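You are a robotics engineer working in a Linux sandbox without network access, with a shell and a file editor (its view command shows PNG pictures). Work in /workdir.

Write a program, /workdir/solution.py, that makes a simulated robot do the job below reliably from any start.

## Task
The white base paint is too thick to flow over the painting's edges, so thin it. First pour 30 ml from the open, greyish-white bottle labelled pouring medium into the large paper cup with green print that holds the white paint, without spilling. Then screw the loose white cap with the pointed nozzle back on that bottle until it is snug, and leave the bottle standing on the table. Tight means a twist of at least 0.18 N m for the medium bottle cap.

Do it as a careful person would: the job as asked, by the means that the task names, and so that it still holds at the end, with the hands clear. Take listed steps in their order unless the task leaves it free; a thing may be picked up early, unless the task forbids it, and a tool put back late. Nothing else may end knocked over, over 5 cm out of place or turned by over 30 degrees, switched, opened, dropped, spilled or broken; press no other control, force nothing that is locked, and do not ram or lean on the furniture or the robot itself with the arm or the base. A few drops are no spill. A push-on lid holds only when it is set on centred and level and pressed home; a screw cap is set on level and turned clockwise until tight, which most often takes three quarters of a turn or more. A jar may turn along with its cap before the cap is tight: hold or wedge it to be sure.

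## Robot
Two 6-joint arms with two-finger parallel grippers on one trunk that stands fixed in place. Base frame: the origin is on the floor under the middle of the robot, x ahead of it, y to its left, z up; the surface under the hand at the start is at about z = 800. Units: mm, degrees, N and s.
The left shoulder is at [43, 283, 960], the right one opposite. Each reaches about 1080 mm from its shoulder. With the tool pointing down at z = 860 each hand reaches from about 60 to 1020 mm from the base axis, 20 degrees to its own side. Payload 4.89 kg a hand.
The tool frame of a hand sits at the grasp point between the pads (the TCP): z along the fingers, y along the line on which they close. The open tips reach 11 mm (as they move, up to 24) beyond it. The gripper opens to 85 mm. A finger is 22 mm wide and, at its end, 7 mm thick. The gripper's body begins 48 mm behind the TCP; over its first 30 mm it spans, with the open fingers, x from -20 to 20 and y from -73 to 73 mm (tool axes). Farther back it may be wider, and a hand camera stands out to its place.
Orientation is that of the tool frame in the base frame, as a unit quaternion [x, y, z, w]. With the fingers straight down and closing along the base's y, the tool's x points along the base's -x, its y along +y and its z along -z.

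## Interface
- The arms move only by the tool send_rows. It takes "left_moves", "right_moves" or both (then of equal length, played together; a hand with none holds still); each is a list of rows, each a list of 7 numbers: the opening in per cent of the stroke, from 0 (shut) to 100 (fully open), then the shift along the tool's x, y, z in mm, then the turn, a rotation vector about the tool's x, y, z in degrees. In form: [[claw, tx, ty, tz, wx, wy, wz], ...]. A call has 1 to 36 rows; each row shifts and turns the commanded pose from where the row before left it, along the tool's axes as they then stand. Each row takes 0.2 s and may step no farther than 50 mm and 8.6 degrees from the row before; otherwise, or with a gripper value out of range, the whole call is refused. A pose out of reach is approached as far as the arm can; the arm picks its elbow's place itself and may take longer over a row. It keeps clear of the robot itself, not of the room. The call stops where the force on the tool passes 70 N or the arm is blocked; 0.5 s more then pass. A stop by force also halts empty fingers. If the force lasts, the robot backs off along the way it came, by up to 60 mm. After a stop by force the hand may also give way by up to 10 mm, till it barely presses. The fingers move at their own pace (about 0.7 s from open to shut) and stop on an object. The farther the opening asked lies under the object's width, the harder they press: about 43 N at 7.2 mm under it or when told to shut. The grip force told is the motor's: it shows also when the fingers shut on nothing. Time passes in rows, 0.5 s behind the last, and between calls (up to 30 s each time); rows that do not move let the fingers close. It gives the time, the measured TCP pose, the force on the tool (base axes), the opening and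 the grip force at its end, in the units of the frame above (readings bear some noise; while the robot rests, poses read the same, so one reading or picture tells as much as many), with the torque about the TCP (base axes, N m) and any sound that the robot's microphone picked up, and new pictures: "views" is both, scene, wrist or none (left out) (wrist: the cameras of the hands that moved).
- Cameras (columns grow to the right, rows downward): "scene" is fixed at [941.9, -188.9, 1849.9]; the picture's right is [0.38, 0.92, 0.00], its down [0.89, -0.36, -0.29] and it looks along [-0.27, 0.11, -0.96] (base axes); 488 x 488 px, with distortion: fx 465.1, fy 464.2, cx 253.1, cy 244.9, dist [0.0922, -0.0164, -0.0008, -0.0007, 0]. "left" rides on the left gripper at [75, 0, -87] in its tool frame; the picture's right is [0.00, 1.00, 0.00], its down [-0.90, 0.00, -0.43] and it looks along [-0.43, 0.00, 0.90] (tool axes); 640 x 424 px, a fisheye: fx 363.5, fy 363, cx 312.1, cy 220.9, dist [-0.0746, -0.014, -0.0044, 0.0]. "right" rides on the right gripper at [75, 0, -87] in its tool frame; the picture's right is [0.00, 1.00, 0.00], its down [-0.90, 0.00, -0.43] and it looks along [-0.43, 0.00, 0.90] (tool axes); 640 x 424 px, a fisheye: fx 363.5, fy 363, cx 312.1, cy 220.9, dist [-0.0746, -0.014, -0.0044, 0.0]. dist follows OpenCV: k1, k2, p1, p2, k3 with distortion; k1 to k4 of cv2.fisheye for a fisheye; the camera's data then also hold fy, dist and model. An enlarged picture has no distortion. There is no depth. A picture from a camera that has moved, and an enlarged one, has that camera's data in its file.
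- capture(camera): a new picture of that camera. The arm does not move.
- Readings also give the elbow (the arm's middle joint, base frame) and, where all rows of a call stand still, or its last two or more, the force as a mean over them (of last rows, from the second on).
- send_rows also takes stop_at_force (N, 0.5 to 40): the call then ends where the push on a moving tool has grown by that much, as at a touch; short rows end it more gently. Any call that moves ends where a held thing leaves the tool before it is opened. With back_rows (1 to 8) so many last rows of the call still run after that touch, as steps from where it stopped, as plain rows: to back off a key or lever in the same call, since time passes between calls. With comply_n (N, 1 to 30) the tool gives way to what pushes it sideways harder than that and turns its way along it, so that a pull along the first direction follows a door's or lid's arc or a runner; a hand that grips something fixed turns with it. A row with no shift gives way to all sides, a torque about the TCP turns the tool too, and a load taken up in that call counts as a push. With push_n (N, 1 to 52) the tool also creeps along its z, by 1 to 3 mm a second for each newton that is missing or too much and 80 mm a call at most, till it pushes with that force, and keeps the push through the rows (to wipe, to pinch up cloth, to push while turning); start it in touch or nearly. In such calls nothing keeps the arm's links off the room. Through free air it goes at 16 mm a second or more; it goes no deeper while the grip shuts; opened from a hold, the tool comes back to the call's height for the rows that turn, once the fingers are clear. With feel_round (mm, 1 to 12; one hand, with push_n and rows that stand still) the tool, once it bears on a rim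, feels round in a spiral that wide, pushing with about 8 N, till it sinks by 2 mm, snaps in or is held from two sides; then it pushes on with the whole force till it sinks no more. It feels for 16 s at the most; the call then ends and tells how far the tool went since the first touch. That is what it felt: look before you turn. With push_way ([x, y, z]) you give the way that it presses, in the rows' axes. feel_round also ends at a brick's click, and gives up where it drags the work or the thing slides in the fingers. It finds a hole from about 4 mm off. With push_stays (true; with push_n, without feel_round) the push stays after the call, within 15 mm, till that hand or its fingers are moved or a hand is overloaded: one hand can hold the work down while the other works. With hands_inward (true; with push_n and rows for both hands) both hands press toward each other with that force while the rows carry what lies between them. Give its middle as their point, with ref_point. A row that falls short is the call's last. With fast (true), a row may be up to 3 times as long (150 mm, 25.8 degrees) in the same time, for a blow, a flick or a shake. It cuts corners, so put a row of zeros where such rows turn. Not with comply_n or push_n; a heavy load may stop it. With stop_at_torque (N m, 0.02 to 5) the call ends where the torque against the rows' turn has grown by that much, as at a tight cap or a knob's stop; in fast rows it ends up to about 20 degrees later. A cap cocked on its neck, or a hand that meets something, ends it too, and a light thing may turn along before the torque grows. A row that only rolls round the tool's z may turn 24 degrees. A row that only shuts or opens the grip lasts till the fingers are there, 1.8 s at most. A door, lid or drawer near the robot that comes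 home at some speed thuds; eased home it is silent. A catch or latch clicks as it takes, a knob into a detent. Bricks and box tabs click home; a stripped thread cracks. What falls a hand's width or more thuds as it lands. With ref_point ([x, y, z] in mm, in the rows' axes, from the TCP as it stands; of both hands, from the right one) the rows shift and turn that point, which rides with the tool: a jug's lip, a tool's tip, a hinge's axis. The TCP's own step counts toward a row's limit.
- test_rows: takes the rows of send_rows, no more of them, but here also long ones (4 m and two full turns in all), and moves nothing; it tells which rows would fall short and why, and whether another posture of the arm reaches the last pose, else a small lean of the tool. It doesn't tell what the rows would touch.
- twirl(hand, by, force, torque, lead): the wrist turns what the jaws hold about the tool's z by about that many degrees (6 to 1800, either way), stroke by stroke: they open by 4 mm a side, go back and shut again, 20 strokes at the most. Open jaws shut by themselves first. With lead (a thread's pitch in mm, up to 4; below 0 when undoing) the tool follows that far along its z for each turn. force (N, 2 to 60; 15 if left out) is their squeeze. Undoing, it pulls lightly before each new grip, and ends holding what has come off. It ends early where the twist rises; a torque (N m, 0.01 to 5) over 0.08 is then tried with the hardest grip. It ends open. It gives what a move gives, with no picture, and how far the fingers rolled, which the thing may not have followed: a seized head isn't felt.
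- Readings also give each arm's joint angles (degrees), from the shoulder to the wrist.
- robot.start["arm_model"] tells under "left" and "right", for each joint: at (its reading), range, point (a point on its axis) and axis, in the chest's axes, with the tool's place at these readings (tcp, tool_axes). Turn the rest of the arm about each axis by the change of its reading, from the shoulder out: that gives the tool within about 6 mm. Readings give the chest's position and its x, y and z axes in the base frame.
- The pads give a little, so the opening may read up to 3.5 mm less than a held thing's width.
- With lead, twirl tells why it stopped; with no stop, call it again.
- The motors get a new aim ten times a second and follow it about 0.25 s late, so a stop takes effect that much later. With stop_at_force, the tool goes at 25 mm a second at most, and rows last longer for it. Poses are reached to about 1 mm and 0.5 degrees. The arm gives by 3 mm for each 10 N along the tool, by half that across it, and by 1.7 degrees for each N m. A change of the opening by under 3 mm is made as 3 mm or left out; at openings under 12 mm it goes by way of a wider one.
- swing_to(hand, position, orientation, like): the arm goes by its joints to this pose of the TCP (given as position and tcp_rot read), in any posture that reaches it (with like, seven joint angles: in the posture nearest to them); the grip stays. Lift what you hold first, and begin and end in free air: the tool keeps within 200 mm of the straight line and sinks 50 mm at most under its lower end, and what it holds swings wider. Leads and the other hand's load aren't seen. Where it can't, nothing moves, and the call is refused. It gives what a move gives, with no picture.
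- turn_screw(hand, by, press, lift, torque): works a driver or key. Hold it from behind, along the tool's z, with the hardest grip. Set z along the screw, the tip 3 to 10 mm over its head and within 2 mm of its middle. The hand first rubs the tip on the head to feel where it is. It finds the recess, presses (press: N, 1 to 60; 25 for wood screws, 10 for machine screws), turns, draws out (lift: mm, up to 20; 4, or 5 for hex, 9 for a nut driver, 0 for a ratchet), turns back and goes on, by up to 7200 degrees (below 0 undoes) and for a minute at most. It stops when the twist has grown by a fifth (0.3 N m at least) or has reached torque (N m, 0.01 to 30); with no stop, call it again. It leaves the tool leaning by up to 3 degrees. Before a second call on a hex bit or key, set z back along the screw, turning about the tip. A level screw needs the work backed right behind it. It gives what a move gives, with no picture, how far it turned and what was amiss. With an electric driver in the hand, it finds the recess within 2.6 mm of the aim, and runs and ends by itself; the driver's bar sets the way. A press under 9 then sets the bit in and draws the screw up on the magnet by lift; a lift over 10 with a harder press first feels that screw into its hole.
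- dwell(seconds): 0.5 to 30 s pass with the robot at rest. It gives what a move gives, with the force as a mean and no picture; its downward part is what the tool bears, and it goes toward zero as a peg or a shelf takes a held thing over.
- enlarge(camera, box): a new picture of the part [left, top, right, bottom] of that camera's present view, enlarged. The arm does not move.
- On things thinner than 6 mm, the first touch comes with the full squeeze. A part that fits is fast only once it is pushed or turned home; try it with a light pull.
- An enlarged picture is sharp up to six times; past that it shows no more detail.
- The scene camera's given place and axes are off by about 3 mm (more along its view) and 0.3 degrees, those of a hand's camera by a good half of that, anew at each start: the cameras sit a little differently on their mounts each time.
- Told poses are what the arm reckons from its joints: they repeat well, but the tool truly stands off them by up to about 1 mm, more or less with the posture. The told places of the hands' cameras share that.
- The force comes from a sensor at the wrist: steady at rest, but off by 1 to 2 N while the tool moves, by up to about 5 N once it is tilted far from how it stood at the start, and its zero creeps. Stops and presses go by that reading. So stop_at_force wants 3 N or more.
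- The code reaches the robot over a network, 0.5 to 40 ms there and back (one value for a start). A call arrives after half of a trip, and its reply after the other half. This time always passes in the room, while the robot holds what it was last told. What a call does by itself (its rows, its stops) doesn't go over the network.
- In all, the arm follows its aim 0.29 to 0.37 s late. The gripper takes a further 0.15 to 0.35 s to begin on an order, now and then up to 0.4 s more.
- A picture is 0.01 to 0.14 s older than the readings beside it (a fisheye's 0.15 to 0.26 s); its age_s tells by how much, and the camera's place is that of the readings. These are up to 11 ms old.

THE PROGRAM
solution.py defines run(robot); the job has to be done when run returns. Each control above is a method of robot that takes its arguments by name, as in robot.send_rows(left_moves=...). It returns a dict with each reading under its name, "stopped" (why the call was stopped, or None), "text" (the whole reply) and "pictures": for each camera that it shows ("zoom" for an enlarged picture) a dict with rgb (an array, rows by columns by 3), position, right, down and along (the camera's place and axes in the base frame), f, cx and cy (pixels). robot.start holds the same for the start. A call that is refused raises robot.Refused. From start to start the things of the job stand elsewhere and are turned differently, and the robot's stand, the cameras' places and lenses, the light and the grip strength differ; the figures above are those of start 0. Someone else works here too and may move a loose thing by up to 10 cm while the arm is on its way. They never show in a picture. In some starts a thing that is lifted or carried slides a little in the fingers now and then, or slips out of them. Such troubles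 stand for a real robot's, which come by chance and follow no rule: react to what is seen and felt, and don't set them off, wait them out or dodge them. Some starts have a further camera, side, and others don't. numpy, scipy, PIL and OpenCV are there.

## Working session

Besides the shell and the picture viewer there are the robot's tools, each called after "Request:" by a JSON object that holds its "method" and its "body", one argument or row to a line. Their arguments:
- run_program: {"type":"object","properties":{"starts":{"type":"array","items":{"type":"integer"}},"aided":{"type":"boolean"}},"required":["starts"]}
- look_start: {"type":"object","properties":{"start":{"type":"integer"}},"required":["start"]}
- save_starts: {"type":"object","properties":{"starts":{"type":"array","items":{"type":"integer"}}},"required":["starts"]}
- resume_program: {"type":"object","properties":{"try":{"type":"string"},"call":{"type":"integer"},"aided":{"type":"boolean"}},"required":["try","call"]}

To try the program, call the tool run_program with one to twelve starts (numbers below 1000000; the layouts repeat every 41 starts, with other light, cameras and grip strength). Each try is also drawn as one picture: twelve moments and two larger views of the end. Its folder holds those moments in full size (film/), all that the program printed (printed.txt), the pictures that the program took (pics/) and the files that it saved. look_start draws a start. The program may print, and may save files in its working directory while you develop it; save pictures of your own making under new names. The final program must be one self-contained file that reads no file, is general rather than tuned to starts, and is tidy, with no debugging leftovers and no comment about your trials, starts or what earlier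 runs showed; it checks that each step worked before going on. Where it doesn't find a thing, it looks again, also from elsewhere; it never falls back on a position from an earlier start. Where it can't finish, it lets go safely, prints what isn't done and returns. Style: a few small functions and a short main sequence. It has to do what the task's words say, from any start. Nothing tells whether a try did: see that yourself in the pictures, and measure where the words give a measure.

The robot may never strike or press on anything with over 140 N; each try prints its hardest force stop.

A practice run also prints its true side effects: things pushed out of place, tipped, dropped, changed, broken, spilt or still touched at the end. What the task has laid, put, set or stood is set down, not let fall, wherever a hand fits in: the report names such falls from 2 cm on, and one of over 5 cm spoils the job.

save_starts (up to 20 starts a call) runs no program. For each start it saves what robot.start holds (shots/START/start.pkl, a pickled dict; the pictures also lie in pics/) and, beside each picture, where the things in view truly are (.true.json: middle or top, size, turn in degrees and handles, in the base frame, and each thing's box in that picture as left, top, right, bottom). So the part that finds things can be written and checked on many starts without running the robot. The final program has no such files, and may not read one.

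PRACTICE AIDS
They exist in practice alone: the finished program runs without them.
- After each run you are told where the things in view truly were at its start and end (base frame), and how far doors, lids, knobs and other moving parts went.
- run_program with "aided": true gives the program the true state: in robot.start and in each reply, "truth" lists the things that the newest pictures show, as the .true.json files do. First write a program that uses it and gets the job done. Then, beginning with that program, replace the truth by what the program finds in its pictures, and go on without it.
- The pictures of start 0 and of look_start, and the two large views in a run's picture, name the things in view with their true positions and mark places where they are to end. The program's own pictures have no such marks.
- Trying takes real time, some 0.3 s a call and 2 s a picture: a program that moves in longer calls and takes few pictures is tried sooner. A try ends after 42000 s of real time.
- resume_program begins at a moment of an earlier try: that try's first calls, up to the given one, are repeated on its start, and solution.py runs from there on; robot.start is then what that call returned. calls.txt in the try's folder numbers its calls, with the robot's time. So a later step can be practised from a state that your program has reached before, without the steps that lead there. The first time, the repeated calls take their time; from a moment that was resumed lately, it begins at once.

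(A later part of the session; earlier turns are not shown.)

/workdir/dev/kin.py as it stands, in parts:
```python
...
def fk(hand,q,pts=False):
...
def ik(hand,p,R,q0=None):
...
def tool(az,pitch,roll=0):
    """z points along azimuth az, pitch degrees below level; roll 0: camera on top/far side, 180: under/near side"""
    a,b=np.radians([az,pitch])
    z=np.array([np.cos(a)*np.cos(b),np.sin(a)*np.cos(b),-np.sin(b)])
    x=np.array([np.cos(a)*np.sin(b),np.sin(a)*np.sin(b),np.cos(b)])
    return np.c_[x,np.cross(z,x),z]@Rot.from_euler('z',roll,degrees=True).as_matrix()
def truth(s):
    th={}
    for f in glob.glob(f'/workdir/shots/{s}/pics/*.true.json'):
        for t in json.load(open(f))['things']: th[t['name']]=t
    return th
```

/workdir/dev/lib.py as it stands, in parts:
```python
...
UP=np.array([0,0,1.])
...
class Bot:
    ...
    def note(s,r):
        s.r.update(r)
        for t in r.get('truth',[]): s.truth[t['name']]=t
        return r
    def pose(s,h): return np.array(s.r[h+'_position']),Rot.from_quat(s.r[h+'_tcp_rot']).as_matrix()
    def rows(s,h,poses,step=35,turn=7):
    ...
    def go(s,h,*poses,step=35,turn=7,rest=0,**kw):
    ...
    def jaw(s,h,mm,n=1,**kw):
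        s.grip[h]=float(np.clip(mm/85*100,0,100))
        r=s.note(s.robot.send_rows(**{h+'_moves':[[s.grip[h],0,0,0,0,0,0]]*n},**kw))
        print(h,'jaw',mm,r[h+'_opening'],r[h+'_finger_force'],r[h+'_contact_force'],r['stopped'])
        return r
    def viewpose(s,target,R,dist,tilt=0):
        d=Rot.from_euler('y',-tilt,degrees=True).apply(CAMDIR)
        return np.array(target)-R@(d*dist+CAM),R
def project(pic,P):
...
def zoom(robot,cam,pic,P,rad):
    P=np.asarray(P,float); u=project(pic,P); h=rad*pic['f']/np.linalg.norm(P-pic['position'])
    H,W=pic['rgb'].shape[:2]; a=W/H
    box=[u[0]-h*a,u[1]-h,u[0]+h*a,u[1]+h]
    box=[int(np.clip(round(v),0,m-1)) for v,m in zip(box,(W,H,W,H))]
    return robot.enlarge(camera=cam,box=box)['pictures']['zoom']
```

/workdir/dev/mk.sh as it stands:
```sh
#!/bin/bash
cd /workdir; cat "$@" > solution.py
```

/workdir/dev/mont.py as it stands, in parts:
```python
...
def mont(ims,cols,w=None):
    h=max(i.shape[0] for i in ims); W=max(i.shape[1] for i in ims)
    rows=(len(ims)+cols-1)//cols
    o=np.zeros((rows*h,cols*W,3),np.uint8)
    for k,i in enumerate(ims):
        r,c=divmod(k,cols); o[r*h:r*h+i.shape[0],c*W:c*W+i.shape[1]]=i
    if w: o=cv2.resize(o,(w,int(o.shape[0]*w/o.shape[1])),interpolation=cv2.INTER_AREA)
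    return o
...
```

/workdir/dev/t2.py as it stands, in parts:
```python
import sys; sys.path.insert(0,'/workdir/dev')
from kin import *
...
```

View /workdir/v/a.png

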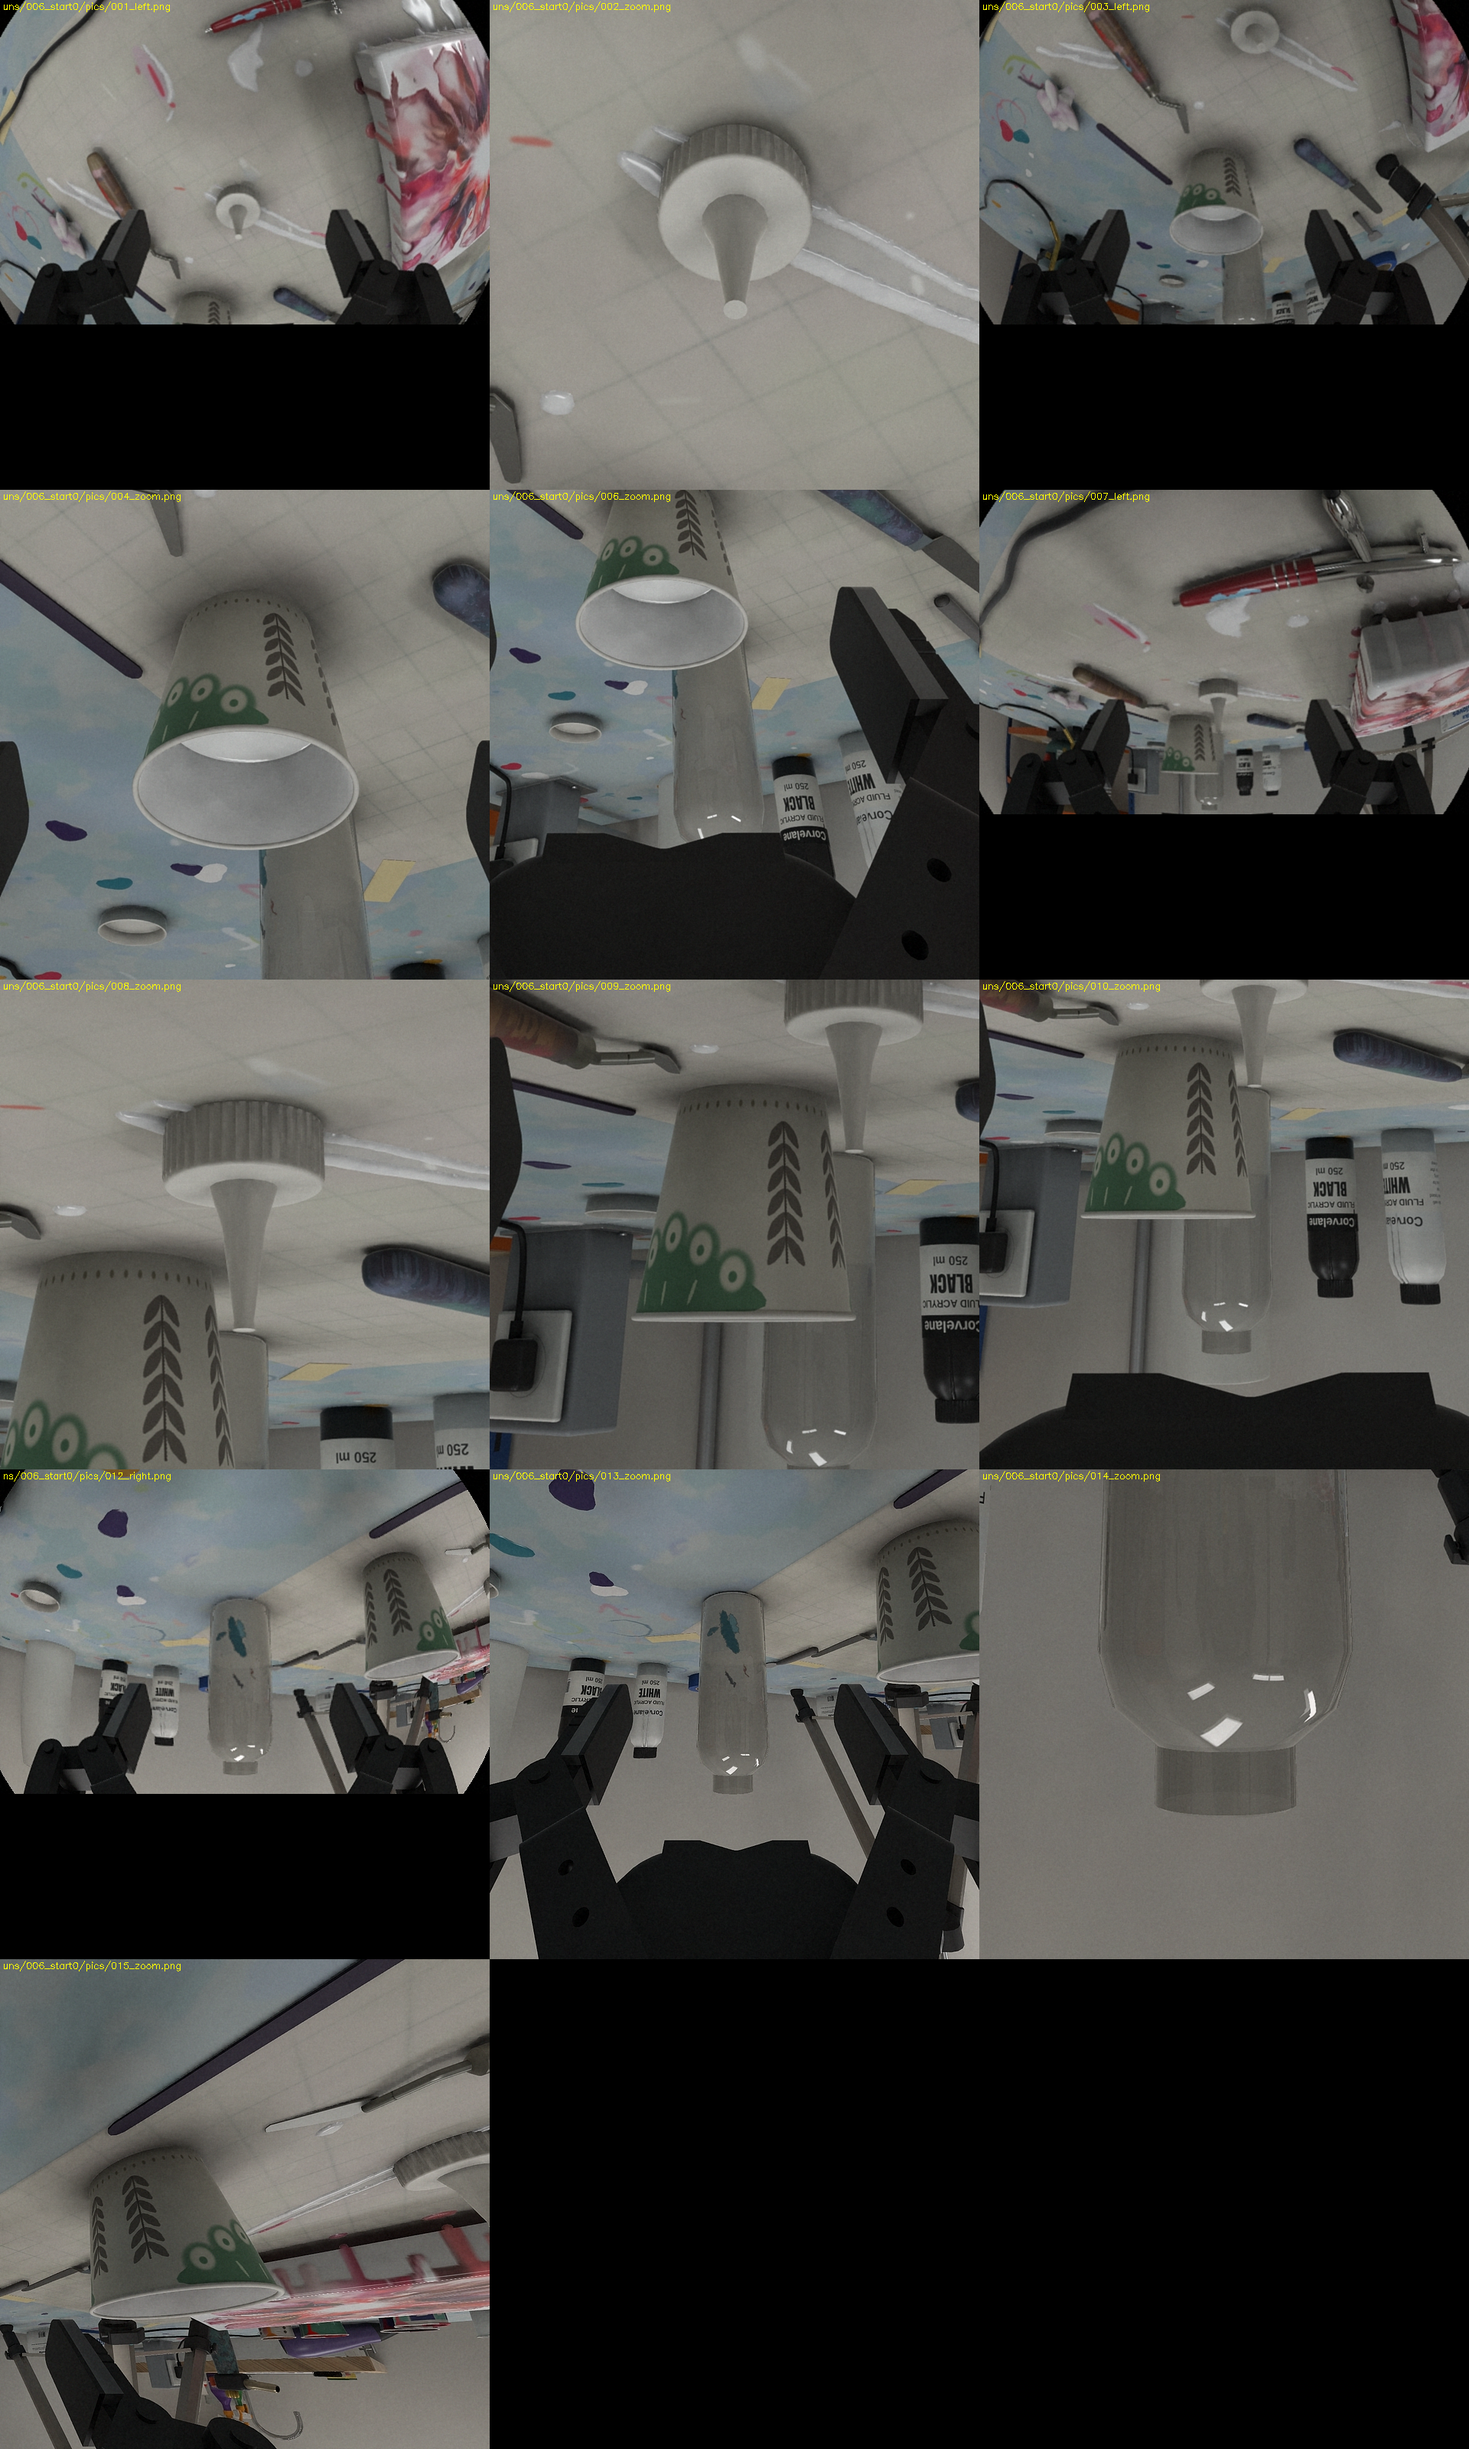

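```bash
cd /workdir; cat > dev/io_.py <<'E'
import json,cv2,numpy as np
def load(f):
    f=f.replace('.png','').replace('.json','')
    d=json.load(open(f+'.json')); d={k:(np.array(v) if isinstance(v,list) else v) for k,v in d.items()}
    d['rgb']=cv2.imread(f+'.png')[:,:,::-1].copy(); return d
def stretch(im,lo=1,hi=99):
    a,b=np.percentile(im,[lo,hi]); return np.clip((im.astype(float)-a)/(b-a)*255,0,255).astype(np.uint8)
E
cat > dev/t3.py <<'E'
import sys; sys.path.insert(0,'/workdir/dev')
from lib import *; from io_ import *; from mont import mont
def side(pic,c,rmax,z0,z1,s):
    c=np.array([c[0],c[1],0.]); v=c-pic['position']; v[2]=0; v/=np.linalg.norm(v); w=np.cross(v,UP)
    X,Z=np.meshgrid(np.arange(-rmax,rmax,1/s),np.arange(z1,z0,-1/s))
    uv=project(pic,c+X[...,None]*w+(Z[...,None]+800)*UP).astype(np.float32)
    im=stretch(cv2.remap(pic['rgb'],uv[...,0],uv[...,1],cv2.INTER_CUBIC),8,97)[:,:,::-1].copy()
    for z in range(int(np.ceil(z0/10))*10,z1,10):
        y=int((z1-z)*s); cv2.line(im,(0,y),(12,y),(0,0,255)); cv2.putText(im,str(z),(14,y+4),0,.35,(0,0,255))
    for x in range(-(rmax//10)*10,rmax,10):
        u=int((x+rmax)*s); cv2.line(im,(u,0),(u,12),(0,0,255)); cv2.putText(im,str(x),(u-8,24),0,.35,(0,0,255))
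    return im
d='runs/006_start0/pics/'
cv2.imwrite('v/a.png',mont([side(load(d+'014_zoom'),(1010,-51),40,90,175,6),side(load(d+'008_zoom'),(750,120),30,-8,55,8),side(load(d+'009_zoom'),(863,6),48,-8,94,5)],3))
E
python3 dev/t3.py; cat runs/006_start0/pics/014_zoom.json
```

```text
{"position": [800.5, -198.8, 923.4], "right": [-0.5731, 0.8195, -0.0004], "down": [0.274, 0.1921, 0.9424], "along": [0.7723, 0.54, -0.3345], "f": 1336.3, "cx": 313.2, "cy": -282.2, "age_s": 0.216}
```

View /workdir/v/a.png

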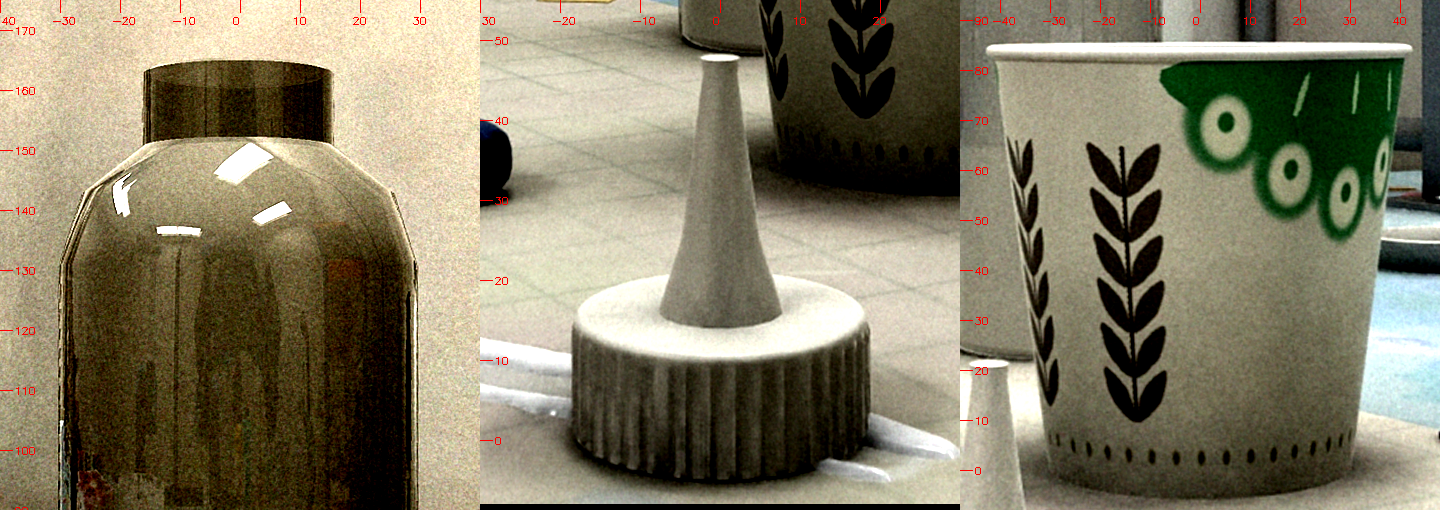

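```bash
cd /workdir; cat > dev/t4.py <<'E'
import sys; sys.path.insert(0,'/workdir/dev')
from kin import *
np.set_printoptions(precision=0,suppress=True,linewidth=160)
UP=np.array([0,0,1.])
def layout(s):
    t=truth(s)
    for k in (s,s+41,s-41):
        u=truth(k)
        if 'medium bottle cap' in u: return t,np.array(u['medium bottle cap']['centre'])-[700,70,823]
        if 'kitchen scale' in u: return t,np.array(u['kitchen scale']['centre'])-[325,-440,809]
        if 'painting spatula' in u: return t,np.array(u['painting spatula']['centre'])-[674,-25,807]
    return t,None
def links(hand,q):
    p,R,P=fk(hand,q,True)
    ax=(P[5]-P[4])/np.linalg.norm(P[5]-P[4])
    return [(P[3],P[4],42),(P[4]-ax*10,P[5]+ax*0,45),(P[5]-(P[6]-P[5])*.1,P[6],45),(P[6],p-R[:,2]*90,42)]
def clear(hand,q,o):
    lo=np.array([736,-550,800])+o; hi=np.array([906,-309,994])+o; best=1e9
    for a,b,r in links(hand,q):
        X=a+(b-a)*np.linspace(0,1,15)[:,None]
        best=min(best,(np.linalg.norm(np.maximum(0,np.maximum(lo-X,X-hi)),axis=1)-r).min())
    return best
def lowest(hand,q): return min(min(a[2],b[2])-r for a,b,r in links(hand,q))
def armaz(P):
    d=P[:2]-[60,-420]; return np.degrees(np.arctan2(d[1],d[0])-np.arcsin(138/np.linalg.norm(d)))
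if __name__=='__main__':
  for s in range(41):
    t,o=layout(s); B=np.array(t['pouring medium bottle']['centre']); C=np.array(t['large white paint cup']['centre'])
    if o is None: print(s,'no offset'); continue
    out=[]
    for a in (40,45,50,55):
        q,e=ik('right',np.r_[B[:2],912],tool(armaz(B),a,180),[10,50,0,50,150,90,0])
        out.append('a%d: el%3.0f e%2.0f cl%4.0f'%(a,q[3],e,clear('right',q,o)))
    print(s,o[:2],B[:2],' | '.join(out))
E
python3 dev/t4.py
```

```text
0 [50. 50.] [1010.  -51.] a40: el 43 e 0 cl -28 | a45: el 39 e 0 cl -19 | a50: el 34 e 0 cl  -1 | a55: el 27 e 0 cl  18
1 [  0. -50.] [ 978. -129.] a40: el 61 e 0 cl   9 | a45: el 58 e 0 cl  13 | a50: el 55 e 0 cl  24 | a55: el 51 e 0 cl  38
2 [0. 0.] [1001.  -95.] a40: el 51 e 0 cl -14 | a45: el 48 e 0 cl  -7 | a50: el 44 e 0 cl   7 | a55: el 38 e 0 cl  24
3 [ 0. 50.] [990. -41.] a40: el 48 e 0 cl -22 | a45: el 45 e 0 cl -14 | a50: el 40 e 0 cl   3 | a55: el 35 e 0 cl  21
4 [0. 0.] [1005.  -54.] a40: el 45 e 0 cl  19 | a45: el 41 e 0 cl  23 | a50: el 37 e 0 cl  33 | a55: el 30 e 0 cl  47
5 [0. 0.] [955. -13.] a40: el 55 e 0 cl  49 | a45: el 52 e 0 cl  53 | a50: el 48 e 0 cl  61 | a55: el 43 e 0 cl  73
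6 [ 0. 50.] [984. -20.] a40: el 47 e 0 cl  -5 | a45: el 44 e 0 cl   1 | a50: el 39 e 0 cl  14 | a55: el 33 e 0 cl  31
7 [0. 0.] [1008.  -38.] a40: el 41 e 0 cl  31 | a45: el 38 e 0 cl  36 | a50: el 32 e 0 cl  45 | a55: el 25 e 0 cl  56
8 [0. 0.] [954. -86.] a40: el 63 e 0 cl  -9 | a45: el 61 e 0 cl  -3 | a50: el 57 e 0 cl  11 | a55: el 53 e 0 cl  28
9 [ 0. 50.] [924. -29.] a40: el 65 e 0 cl -13 | a45: el 62 e 0 cl  -8 | a50: el 59 e 0 cl   7 | a55: el 55 e 0 cl  25
10 [0. 0.] [1003.  -33.] a40: el 42 e 0 cl  35 | a45: el 39 e 0 cl  40 | a50: el 34 e 0 cl  48 | a55: el 26 e 0 cl  61
11 [  0. -50.] [1000. -142.] a40: el 56 e 0 cl  -0 | a45: el 53 e 0 cl   4 | a50: el 49 e 0 cl  16 | a55: el 45 e 0 cl  32
12 [0. 0.] [998. -40.] a40: el 45 e 0 cl  30 | a45: el 42 e 0 cl  34 | a50: el 37 e 0 cl  43 | a55: el 31 e 0 cl  56
13 [0. 0.] [978. -18.] a40: el 49 e 0 cl  46 | a45: el 46 e 0 cl  50 | a50: el 41 e 0 cl  59 | a55: el 36 e 0 cl  70
14 [0. 0.] [973. -57.] a40: el 55 e 0 cl  15 | a45: el 52 e 0 cl  19 | a50: el 49 e 0 cl  30 | a55: el 44 e 0 cl  44
15 [0. 0.] [979. -53.] a40: el 53 e 0 cl  18 | a45: el 50 e 0 cl  23 | a50: el 46 e 0 cl  33 | a55: el 41 e 0 cl  47
16 [  0. -50.] [1008. -132.] a40: el 53 e 0 cl   8 | a45: el 50 e 0 cl  12 | a50: el 46 e 0 cl  23 | a55: el 40 e 0 cl  37
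17 [0. 0.] [970. -57.] a40: el 56 e 0 cl  15 | a45: el 53 e 0 cl  19 | a50: el 49 e 0 cl  30 | a55: el 45 e 0 cl  44
18 [  0. -50.] [1004.  -99.] a40: el 50 e 0 cl  33 | a45: el 47 e 0 cl  37 | a50: el 43 e 0 cl  45 | a55: el 38 e 0 cl  57
19 [0. 0.] [977. -60.] a40: el 54 e 0 cl  13 | a45: el 51 e 0 cl  17 | a50: el 48 e 0 cl  28 | a55: el 43 e 0 cl  42
20 [0. 0.] [1005.  -42.] a40: el 43 e 0 cl  28 | a45: el 40 e 0 cl  33 | a50: el 34 e 0 cl  42 | a55: el 27 e 0 cl  55
21 [ 0. 50.] [957. -37.] a40: el 57 e 0 cl -20 | a45: el 55 e 0 cl -12 | a50: el 51 e 0 cl   4 | a55: el 46 e 0 cl  22
22 [0. 0.] [989. -61.] a40: el 51 e 0 cl  13 | a45: el 48 e 0 cl  17 | a50: el 44 e 0 cl  28 | a55: el 38 e 0 cl  42
23 [0. 0.] [990. -80.] a40: el 53 e 0 cl  -2 | a45: el 50 e 0 cl   3 | a50: el 46 e 0 cl  16 | a55: el 41 e 0 cl  31
24 [0. 0.] [1000.  -71.] a40: el 49 e 0 cl   5 | a45: el 45 e 0 cl  10 | a50: el 41 e 0 cl  22 | a55: el 35 e 0 cl  37
25 [0. 0.] [957. -48.] a40: el 59 e 0 cl  21 | a45: el 56 e 0 cl  26 | a50: el 52 e 0 cl  36 | a55: el 48 e 0 cl  49
26 [0. 0.] [1005.  -69.] a40: el 47 e 0 cl   7 | a45: el 43 e 0 cl  12 | a50: el 39 e 0 cl  23 | a55: el 33 e 0 cl  38
27 [  0. -50.] [ 991. -135.] a40: el 58 e 0 cl   5 | a45: el 55 e 0 cl   9 | a50: el 52 e 0 cl  21 | a55: el 47 e 0 cl  35
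28 no offset
29 [ 0. 50.] [934.  16.] a40: el 57 e 0 cl  21 | a45: el 54 e 0 cl  26 | a50: el 51 e 0 cl  37 | a55: el 46 e 0 cl  51
30 [0. 0.] [998. -27.] a40: el 43 e 0 cl  40 | a45: el 40 e 0 cl  44 | a50: el 35 e 0 cl  53 | a55: el 28 e 0 cl  65
31 [50.  0.] [1016.  -93.] a40: el 46 e 0 cl -11 | a45: el 42 e 0 cl  -5 | a50: el 38 e 0 cl   9 | a55: el 32 e 0 cl  26
32 [0. 0.] [986. -28.] a40: el 48 e 0 cl  39 | a45: el 44 e 0 cl  43 | a50: el 40 e 0 cl  51 | a55: el 34 e 0 cl  64
33 [ 0. 50.] [986. -33.] a40: el 48 e 0 cl -15 | a45: el 45 e 0 cl  -8 | a50: el 41 e 0 cl   7 | a55: el 35 e 0 cl  25
34 [0. 0.] [948. -30.] a40: el 59 e 0 cl  35 | a45: el 56 e 0 cl  39 | a50: el 53 e 0 cl  48 | a55: el 48 e 0 cl  61
35 [0. 0.] [1006.  -77.] a40: el 47 e 0 cl   1 | a45: el 44 e 0 cl   6 | a50: el 40 e 0 cl  18 | a55: el 34 e 0 cl  33
36 [50.  0.] [1057.  -84.] a40: el 27 e 0 cl  -3 | a45: el 21 e 0 cl   3 | a50: el  8 e 0 cl  14 | a55: el  2 e10 cl  19
37 no offset
38 [0. 0.] [982. -80.] a40: el 55 e 0 cl  -3 | a45: el 52 e 0 cl   3 | a50: el 48 e 0 cl  15 | a55: el 44 e 0 cl  31
39 [ 0. 50.] [1006.  -20.] a40: el 39 e 0 cl  -4 | a45: el 35 e 0 cl   2 | a50: el 30 e 0 cl  15 | a55: el 21 e 0 cl  31
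40 [50. 50.] [1028.   32.] a40: el 14 e 0 cl  36 | a45: el  2 e 3 cl  36 | a50: el  2 e13 cl  38 | a55: el  2 e24 cl  42
```

```bash
cd /workdir; cat > dev/t5.py <<'E'
import sys; sys.path.insert(0,'/workdir/dev')
from t4 import *
AL=25; H=70
Rg=tool(0,AL,180); u_t=Rg.T@UP
def pourpose(C,az,pitch,theta):
    from scipy.optimize import brentq
    f=lambda r:(tool(az,pitch,180+r)@u_t)[2]-np.cos(np.radians(theta))
    r=brentq(f,-150,0); R=tool(az,pitch,180+r); u=R@u_t; uh=u*[1,1,0]; uh/=np.linalg.norm(uh)
    dn=(u[2]*uh-np.linalg.norm(u[:2])*UP)
    lip=np.r_[C[:2],884+25]-uh*10
    return lip-dn*15.6-u*(160-H),R,u,r
for s in range(41):
    t,o=layout(s); B=np.array(t['pouring medium bottle']['centre']); C=np.array(t['large white paint cup']['centre'])
    if o is None: continue
    for a,da in ((50,-18),(48,-10),(45,-5),(42,0),(39,0)):
        R=tool(armaz(B)+da,a,180)
        q,e=ik('right',np.r_[B[:2],915]+[8,2,0],R,[10,50,0,50,150,90,0])
        if e<.5: break
    q,e=ik('right',np.r_[B[:2],915],R,[10,50,0,50,150,90,0])
    out='a%d el%3.0f cl%4.0f'%(a,q[3],clear('right',q,o))
    for az,pi in ((-5,35),(-15,35)):
      for th in (65,90):
        p,R,u,r=pourpose(C,az,pi,th)
        q,e=ik('right',p,R,[10,50,0,50,150,90,-80])
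        out+=' | cl%4.0f lo%4.0f'%(clear('right',q,o),lowest('right',q))
        if s==0: print(az,pi,th,p,'r',r,'uaz',np.degrees(np.arctan2(u[1],u[0])),q,e)
    if s%2==0 or s in(1,11,31): print(s,out)
W=np.array([440,200,870.]); q,e=ik('right',W,tool(armaz(W),25,180),[40,30,0,120,200,90,0]); print(armaz(W),q,e,lowest('right',q),fk('right',q,True)[2][4])
E
python3 dev/t5.py
```

```text
-5 35 65 [878. -91. 885.] r -75.95142599774034 uaz 99.04857400225967 [ 18.  55.   0.  77. 185. 109. -62.] 3.719484739354368e-13
-5 35 90 [907. -84. 925.] r -109.05721256748271 uaz 116.05907824732097 [ 18.  54.   0.  71. 178. 109. -95.] 2.275053268382451e-13
-15 35 65 [861. -92. 885.] r -75.95142599774034 uaz 89.04857400225966 [ 21.  54.   0.  77. 180. 119. -53.] 4.4860318764751653e-13
-15 35 90 [891. -90. 925.] r -109.05721256748271 uaz 106.05907824732098 [ 20.  54.   0.  70. 174. 118. -87.] 3.4874144141769894e-13
0 a50 el 26 cl  35 | cl  80 lo 895 | cl  56 lo 934 | cl  99 lo 895 | cl  77 lo 934
1 a50 el 50 cl  67 | cl  52 lo 895 | cl  23 lo 934 | cl  64 lo 895 | cl  38 lo 934
2 a50 el 38 cl  47 | cl  24 lo 895 | cl  11 lo 934 | cl  51 lo 895 | cl  38 lo 934
4 a50 el 29 cl  73 | cl  37 lo 895 | cl   8 lo 934 | cl  45 lo 895 | cl  18 lo 934
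6 a50 el 33 cl  55 | cl  26 lo 895 | cl  -2 lo 934 | cl  36 lo 895 | cl  10 lo 934
8 a50 el 53 cl  52 | cl  42 lo 895 | cl  24 lo 934 | cl  66 lo 895 | cl  49 lo 934
10 a50 el 26 cl  83 | cl  39 lo 895 | cl  11 lo 934 | cl  47 lo 895 | cl  20 lo 934
11 a50 el 44 cl  58 | cl  56 lo 895 | cl  27 lo 934 | cl  65 lo 895 | cl  38 lo 934
12 a50 el 30 cl  82 | cl  38 lo 895 | cl  23 lo 934 | cl  64 lo 895 | cl  49 lo 934
14 a50 el 43 cl  74 | cl  42 lo 895 | cl  24 lo 934 | cl  66 lo 895 | cl  49 lo 934
16 a50 el 40 cl  65 | cl  70 lo 895 | cl  47 lo 934 | cl  90 lo 895 | cl  68 lo 934
18 a50 el 37 cl  90 | cl  22 lo 895 | cl  -6 lo 934 | cl  35 lo 895 | cl  11 lo 934
20 a50 el 27 cl  78 | cl  42 lo 895 | cl  24 lo 934 | cl  66 lo 895 | cl  49 lo 934
22 a50 el 38 cl  71 | cl  50 lo 895 | cl  21 lo 934 | cl  58 lo 895 | cl  31 lo 934
24 a50 el 35 cl  64 | cl  31 lo 895 | cl   3 lo 934 | cl  44 lo 895 | cl  19 lo 934
26 a50 el 32 cl  65 | cl  52 lo 895 | cl  34 lo 934 | cl  76 lo 895 | cl  58 lo 934
30 a50 el 27 cl  88 | cl  41 lo 895 | cl  16 lo 934 | cl  59 lo 895 | cl  37 lo 934
31 a50 el 31 cl  49 | cl  34 lo 895 | cl   8 lo 934 | cl  51 lo 895 | cl  28 lo 934
32 a50 el 33 cl  92 | cl  42 lo 895 | cl  24 lo 934 | cl  66 lo 895 | cl  49 lo 934
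34 a50 el 48 cl  93 | cl  64 lo 895 | cl  44 lo 934 | cl  87 lo 895 | cl  68 lo 934
36 a45 el 18 cl  17 | cl  36 lo 895 | cl   8 lo 934 | cl  48 lo 895 | cl  22 lo 934
38 a50 el 43 cl  57 | cl  69 lo 895 | cl  47 lo 934 | cl  90 lo 895 | cl  69 lo 934
40 a39 el 15 cl  36 | cl  11 lo 895 | cl -14 lo 934 | cl  30 lo 895 | cl   9 lo 934
47.55622327110573 [ 48.  47.   0. 112. 224.  90.   0.] 3.925241242378656e-12 831.8218374958482 [358. -78. 882.]
```

```bash
cd /workdir; cat > dev/t6.py <<'E'
import sys; sys.path.insert(0,'/workdir/dev')
from lib import *; from io_ import *; from mont import mont
def ray(pic,uv):
    x=(uv[0]-pic['cx'])/pic['f']; y=(uv[1]-pic['cy'])/pic.get('fy',pic['f'])
    d=pic['along']+x*pic['right']+y*pic['down']; return d/np.linalg.norm(d)
def tri(*obs):
    A=np.zeros((3,3)); b=np.zeros(3)
    for pic,uv in obs:
        d=ray(pic,uv); M=np.eye(3)-np.outer(d,d); A+=M; b+=M@pic['position']
    return np.linalg.solve(A,b)
print('hub',tri((load('shots/14/pics/000_scene'),(129,211)),(load('shots/8/pics/000_scene'),(56,205))))
print('cam',tri((load('shots/14/pics/000_scene'),(152,160)),(load('shots/8/pics/000_scene'),(82,135))))
pic=load('runs/006_start0/pics/004_zoom')
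C=np.array([863,6,0.]); v=C-pic['position']; a0=np.arctan2(v[1],v[0])
PH,Z=np.meshgrid(a0+np.radians(np.arange(-90,90,.3)),np.arange(90,30,-.12))
r=29.8+(39.2-29.8)*Z/82
uv=project(pic,C+np.stack([r*np.cos(PH),r*np.sin(PH),Z+800],-1)).astype(np.float32)
im=stretch(cv2.remap(pic['rgb'],uv[...,0],uv[...,1],cv2.INTER_CUBIC),8,99.9)[:,:,::-1].copy()
for z in range(30,90,10):
    y=int((90-z)/.12); cv2.line(im,(0,y),(12,y),(0,0,255)); cv2.putText(im,str(z),(14,y+4),0,.35,(0,0,255))
cv2.imwrite('v/a.png',mont([im,stretch(pic['rgb'][290:500,150:490],2,99.9)[:,:,::-1].repeat(2,0).repeat(2,1)],2))
E
python3 dev/t6.py
```

```text
hub [1076.92  328.11 1202.47]
cam [ 992.47  305.19 1390.35]
```

View /workdir/v/a.png

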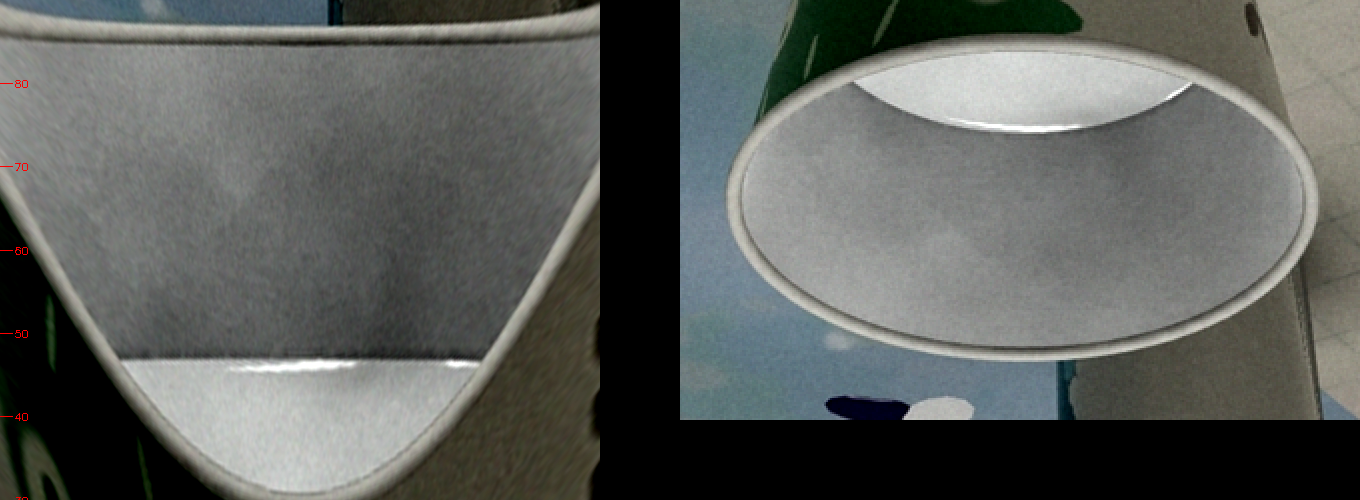

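```bash
cd /workdir; cat > dev/job.py <<'E'
def armaz(P):
    d=np.array(P[:2])-[60,-420]; return np.degrees(np.arctan2(d[1],d[0])-np.arcsin(138/np.linalg.norm(d)))
def at(P,z): return np.array([P[0],P[1],z],float)
def meanF(b,h,s=2):
    r=b.note(b.robot.dwell(seconds=s)); return np.array(r[h+'_mean force'])
W=np.array([440,200,800.]); PARK=([430,480,1180],tool(0,90,180))
AL=25;HG=70
def pourpose(C,theta):
    p=AL+10*min(1,theta/45); a,pr=np.radians([AL,p]); t=np.radians(theta)
    roll=np.degrees(np.arccos(np.clip((np.cos(t)-np.sin(a)*np.sin(pr))/(np.cos(a)*np.cos(pr)),-1,1)))
    R=tool(-25,p,180-roll); u=R@(tool(0,AL,180).T@UP); uh=u*[1,1,0]; uh/=np.linalg.norm(uh)
    dn=u[2]*uh-np.sin(t)*UP
    lip=at(C,884+31.5/np.tan(t)+24.4/np.sin(t))-uh*10
    return lip-dn*15.6-u*(160-HG),R
def level(pic,C):
    v=C-pic['position']; a0=np.arctan2(v[1],v[0])
    zs=np.arange(34,78,.1)
    PH,Z=np.meshgrid(a0+np.radians(np.arange(-55,55,.5)),zs)
    r=29.8+(39.2-29.8)*Z/82
    uv=project(pic,at(C,800)+np.stack([r*np.cos(PH),r*np.sin(PH),Z],-1)).astype(np.float32)
    g=cv2.remap(pic['rgb'].astype(np.float32).mean(2),uv[...,0],uv[...,1],cv2.INTER_LINEAR)
    g=cv2.GaussianBlur(np.log(g+5),(0,0),2)
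    s=np.median(-np.gradient(g,axis=0),axis=1); k=np.argmax(s)
    return zs[k],s[k]*100
def vol(z): r=29.8+9.4*z/82; return np.pi*(r**3-29.8**3)/3/(9.4/82)/1000
def weigh(b,S):
    R=tool(armaz(W),90,180); R2=tool(0,90,180); b.grip['right']=100
    b.go('right',(at(W,1060),R),(at(W,971),R)); b.jaw('right',22,3)
    b.go('right',(at(W,1060),R),(at(S,1080),R2),(at(S,971+18+8),R2),step=25)
    b.go('right',(at(S,971+18-4),R2),step=3,stop_at_force=5); p=b.pose('right')[0]; b.jaw('right',70,3)
    b.go('right',(at(S,1060),R2),([420,-150,1100],R2))
    zoom(b.robot,'scene',b.robot.start['pictures']['scene'],S+[-60,0,0],110)
    b.go('right',(at(S,1060),R2),(at(S,971+18),R2)); b.jaw('right',22,3)
    b.go('right',(at(S,1080),R2),(at(W,1060),R),(at(W,979),R),step=25)
    b.go('right',(at(W,967),R),step=3,stop_at_force=5); b.jaw('right',85,3)
    b.go('right',(at(W,1060),R))
def fetch(b,B):
    R=tool(armaz(B)-18,50,180); G=at(B,916); 
    b.go('right',(G-R[:,2]*100+[-60,0,60],R),(G-R[:,2]*100,R),(G,R),step=25,views='wrist')
    f0=meanF(b,'right'); b.jaw('right',50,3)
    b.go('right',(G+[0,0,120],R),step=15,views='both'); print('weight',meanF(b,'right')-f0)
    R=tool(armaz(W),50,180)
    b.go('right',(at(W,1036),R),(at(W,924),R),step=25)
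    b.go('right',(at(W,912),R),step=3,stop_at_force=5); b.jaw('right',85,3)
    b.go('right',(at(W,916)-R[:,2]*100,R),views='both')
def sidegrip(b):
    R=tool(armaz(W),AL,180); G=at(W,800+HG)
    b.go('right',(at(W,916)-tool(armaz(W),50,180)[:,2]*120,tool(armaz(W),50,180)),(G-R[:,2]*70,R),(G,R),step=25,views='wrist')
    f0=meanF(b,'right'); b.jaw('right',50,3)
    b.go('right',(G+[0,0,120],R),step=15,views='both'); print('weight',meanF(b,'right')-f0)
def pour(b,C):
    Rc=tool(-25,AL,180)
    b.go('right',(at(C,1000)+[-150,-60,0],tool(0,AL,180)),(at(C,1000)+[0,-75,0],Rc),step=25)
    b.go('right',*[pourpose(C,t) for t in (35,40,45,50)],step=12,turn=4)
    T=at(C,870)
    r=b.go('left',(at(C,1150)+[-200,250,0],tool(-40,80,180)),b.viewpose(T,tool(-60,65,180),275,-12),rest=2,views='both'); pic=r['pictures']['left']
    z0,s=level(zoom(b.robot,'left',pic,T,62),C); print('level',z0,s,vol(z0))
    th=50;v=0
    while th<100 and v<27:
        th+=2.5 if v<1 else 1
        b.go('right',pourpose(C,th),turn=1,rest=2)
        for k in range(1 if v<1 else 3):
            z,s=level(zoom(b.robot,'left',pic,T,62),C); v=vol(z)-vol(z0); print('  th',th,'t',b.r['t'],'z %.2f s %.2f v %.1f'%(z,s,v))
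            if v>1: b.note(b.robot.dwell(seconds=1.5))
    b.go('right',*[pourpose(C,t) for t in np.linspace(th,35,8)],step=12,turn=4,rest=3)
    z,s=level(zoom(b.robot,'left',pic,T,62),C); v=vol(z)-vol(z0); print('final z %.2f s %.2f v %.1f'%(z,s,v))
    b.go('left',(at(C,1150)+[-200,250,0],tool(-40,80,180)),PARK)
    b.go('right',(at(C,1000)+[0,-75,0],Rc),step=12,turn=4)
    R=tool(armaz(W),AL,180)
    b.go('right',(at(C,1000)+[-150,-60,0],tool(0,AL,180)),(at(W,990),R),(at(W,878),R),step=25)
    b.go('right',(at(W,866),R),step=3,stop_at_force=5,views='both')
def run(robot):
    b=Bot(robot); T=b.truth
    B,C,K,S=[np.array(T[n]['centre']) for n in ('pouring medium bottle','large white paint cup','medium bottle cap','kitchen scale')]
    b.go('left',PARK)
    fetch(b,B); weigh(b,S+[15,0,0]); sidegrip(b); pour(b,C)
    b.jaw('right',85,3); p,R=b.pose('right'); b.go('right',(p-R[:,2]*70,R),(at(W,1000)+[-70,-70,0],tool(armaz(W),50,180)))
    weigh(b,S+[15,0,0])
E
dev/mk.sh dev/lib.py dev/job.py
```

```text
(no output)
```

Request:
{"method": "run_program", "body": {
  "starts": [0],
  "aided": true
}}

```text
start 0: the program ran to its end; ended at 195 s after 95 calls; force stops 0; side effects: none; picture: runs/007_start0/film.png
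truly, at the start (base frame, mm): pouring medium bottle middle [1010.0, -51.0, 880.0], turned 65.0 degrees; large white paint cup middle [863.0, 6.0, 842.0], turned 179.0 degrees; turquoise paint bottle cap middle [450.0, -530.0, 944.0], turned -68.0 degrees; airbrush middle [610.0, 259.0, 806.0], turned 82.0 degrees; yellow paint bottle cap middle [340.0, -530.0, 944.0], turned -89.0 degrees; air hose middle [591.0, -215.0, 804.0]; pressure knob middle [819.0, -302.0, 968.0], turned to 120.0 degrees (shut 0.0, open 240.0); small empty cup middle [300.0, -260.0, 827.0], turned -90.0 degrees; kitchen scale middle [375.0, -390.0, 809.0], turned -90.0 degrees; turquoise paint bottle middle [450.0, -530.0, 874.0], turned -68.0 degrees; medium bottle cap middle [750.0, 120.0, 823.0], turned -90.0 degrees; yellow paint bottle middle [340.0, -530.0, 874.0], turned -89.0 degrees; painting spatula middle [724.0, 25.0, 807.0], turned -9.0 degrees; kitchen scale tare button middle [289.0, -445.0, 819.0], slid to -0.0 (shut 0.0, open 2.0)
truly, at the end (base frame, mm): pouring medium bottle middle [440.0, 202.0, 880.0], turned 116.0 degrees; large white paint cup middle [864.0, 8.0, 842.0], turned 179.0 degrees; airbrush middle [610.0, 259.0, 806.0], turned 82.0 degrees; painting spatula middle [724.0, 25.0, 807.0], turned -9.0 degrees; medium bottle cap middle [750.0, 120.0, 823.0], turned -90.0 degrees; crumpled paper towel middle [693.0, -71.0, 808.0]
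truly, parts that move: pressure knob turns from 0 (shut) to 240 (open) degrees: 120 at the start, 120 to 120 on the way, 120 at the end; kitchen scale tare button slides from 0 (shut) to 2 (open) mm: -0 at the start, -0 to -0 on the way, -0 at the end; first leg lock turns from 0 (shut) to 70 (open) degrees: -0 at the start, -0 to -0 on the way, -0 at the end; first tripod leg slides from 0 (shut) to 180 (open) mm: -0 at the start, -0 to -0 on the way, -0 at the end; compressor switch turns from 14 (shut) to -14 (open) degrees: 14 at the start, 14 to 14 on the way, 14 at the end; airbrush trigger slides from 0 (shut) to 4 (open) mm: -0 at the start, -0 to -0 on the way, -0 at the end
6, 0.0, 74.7, 171.9, 131.2, -4.9] F [0.2, -0.8, -1.3]
final z 61.30 s 1.73 v 51.2
left t 145.5 at [ 431.1  480.4 1179.8] err [ 1.1  0.4 -0.2] 0.11 q [-30.1, -18.7, 0.0, 100.0, 81.3, 90.0, -30.2] F [0.7, 0.2, 0.1]
right t 148.3 at [ 862.5  -68.9 1000.2] err [-0.5  0.1  0.2] 0.27 q [26.0, 52.6, 0.0, 67.4, 173.6, 134.5, 27.6] F [0.4, -0.1, -0.7]
right t 154.4 at [440.8 200.4 876.9] err [ 0.8  0.4 -1.1] 0.35 q [48.1, 46.5, 0.0, 111.6, 223.0, 90.9, 0.2] F [-1.1, -0.1, -0.6]
stopped stopped in row 4 (right hand): the force on the tool changed by as much as was asked; the commanded pose now lies on the row's line, as far along as the tool got
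right t 156.1 at [440.7 199.7 869.7] err [ 0.7 -0.3  3.7] 0.26 q [47.9, 47.4, 0.0, 111.6, 224.0, 90.1, 0.0] F [-1.6, 0.3, 0.3]
right jaw 85 85.1 0.0 [-1.7, -0.1, 0.7] None
right t 160.0 at [369.3 130.  999.9] err [-0.7  0.  -0.1] 0.37 q [48.5, 11.8, 0.0, 118.8, 170.7, 90.4, 1.0] F [-0.6, -0.3, 0.1]
right t 162.5 at [440.8 199.5 970.8] err [ 0.8 -0.5 -0.2] 0.47 q [48.0, 33.9, 0.0, 70.8, 104.4, 90.4, 0.5] F [-0.1, 0.1, 0.4]
right jaw 22 31.9 39.3 [-0.7, 0.3, 1.0] None
right t 171.6 at [ 388.6 -389.9  995. ] err [-1.4  0.1 -2. ] 0.26 q [-18.6, -24.1, 0.0, 130.5, 106.1, 90.1, -18.5] F [-0.7, 0.0, -0.7]
stopped stopped in row 4 (right hand): the force on the tool changed by as much as was asked; the commanded pose now lies on the row's line, as far along as the tool got
right t 173.1 at [ 389.9 -389.7  988.7] err [-0.1  0.3  3.7] 0.36 q [-18.7, -23.9, 0.0, 131.5, 107.9, 89.9, -18.6] F [0.0, 0.5, 0.6]
right jaw 70 69.9 0.0 [-0.4, 0.2, 0.1] None
right t 177.8 at [ 419.8 -150.  1100.3] err [-0.2  0.   0.3] 0.28 q [19.5, -8.1, 0.0, 103.7, 95.4, 89.9, 19.6] F [0.2, 0.4, -0.1]
right t 180.7 at [ 390.9 -390.6  988.9] err [ 0.9 -0.6 -0.1] 0.36 q [-18.8, -23.6, 0.0, 131.2, 107.7, 89.9, -19.2] F [-0.2, -0.2, 0.5]
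right jaw 22 31.9 37.4 [-0.5, -0.3, 0.0] None
right t 189.8 at [441.  200.4 979.9] err [1.  0.4 0.9] 0.15 q [47.9, 33.5, 0.0, 70.2, 103.8, 90.1, 0.3] F [-0.3, 0.1, -1.2]
stopped stopped in row 5 (right hand): the force on the tool changed by as much as was asked; the commanded pose now lies on the row's line, as far along as the tool got
right t 191.6 at [439.9 200.1 971.1] err [-0.1  0.1  4.1] 0.15 q [47.9, 33.7, 0.0, 71.2, 105.0, 90.1, 0.3] F [-0.9, 0.1, 0.8]
right jaw 85 85.1 0.1 [0.1, 0.5, 0.5] None
right t 195.3 at [ 440.2  199.9 1060. ] err [ 0.2 -0.1  0. ] 0.56 q [47.9, 31.9, 0.0, 60.8, 92.4, 90.0, 0.8] F [-0.6, 0.2, -0.6]
```

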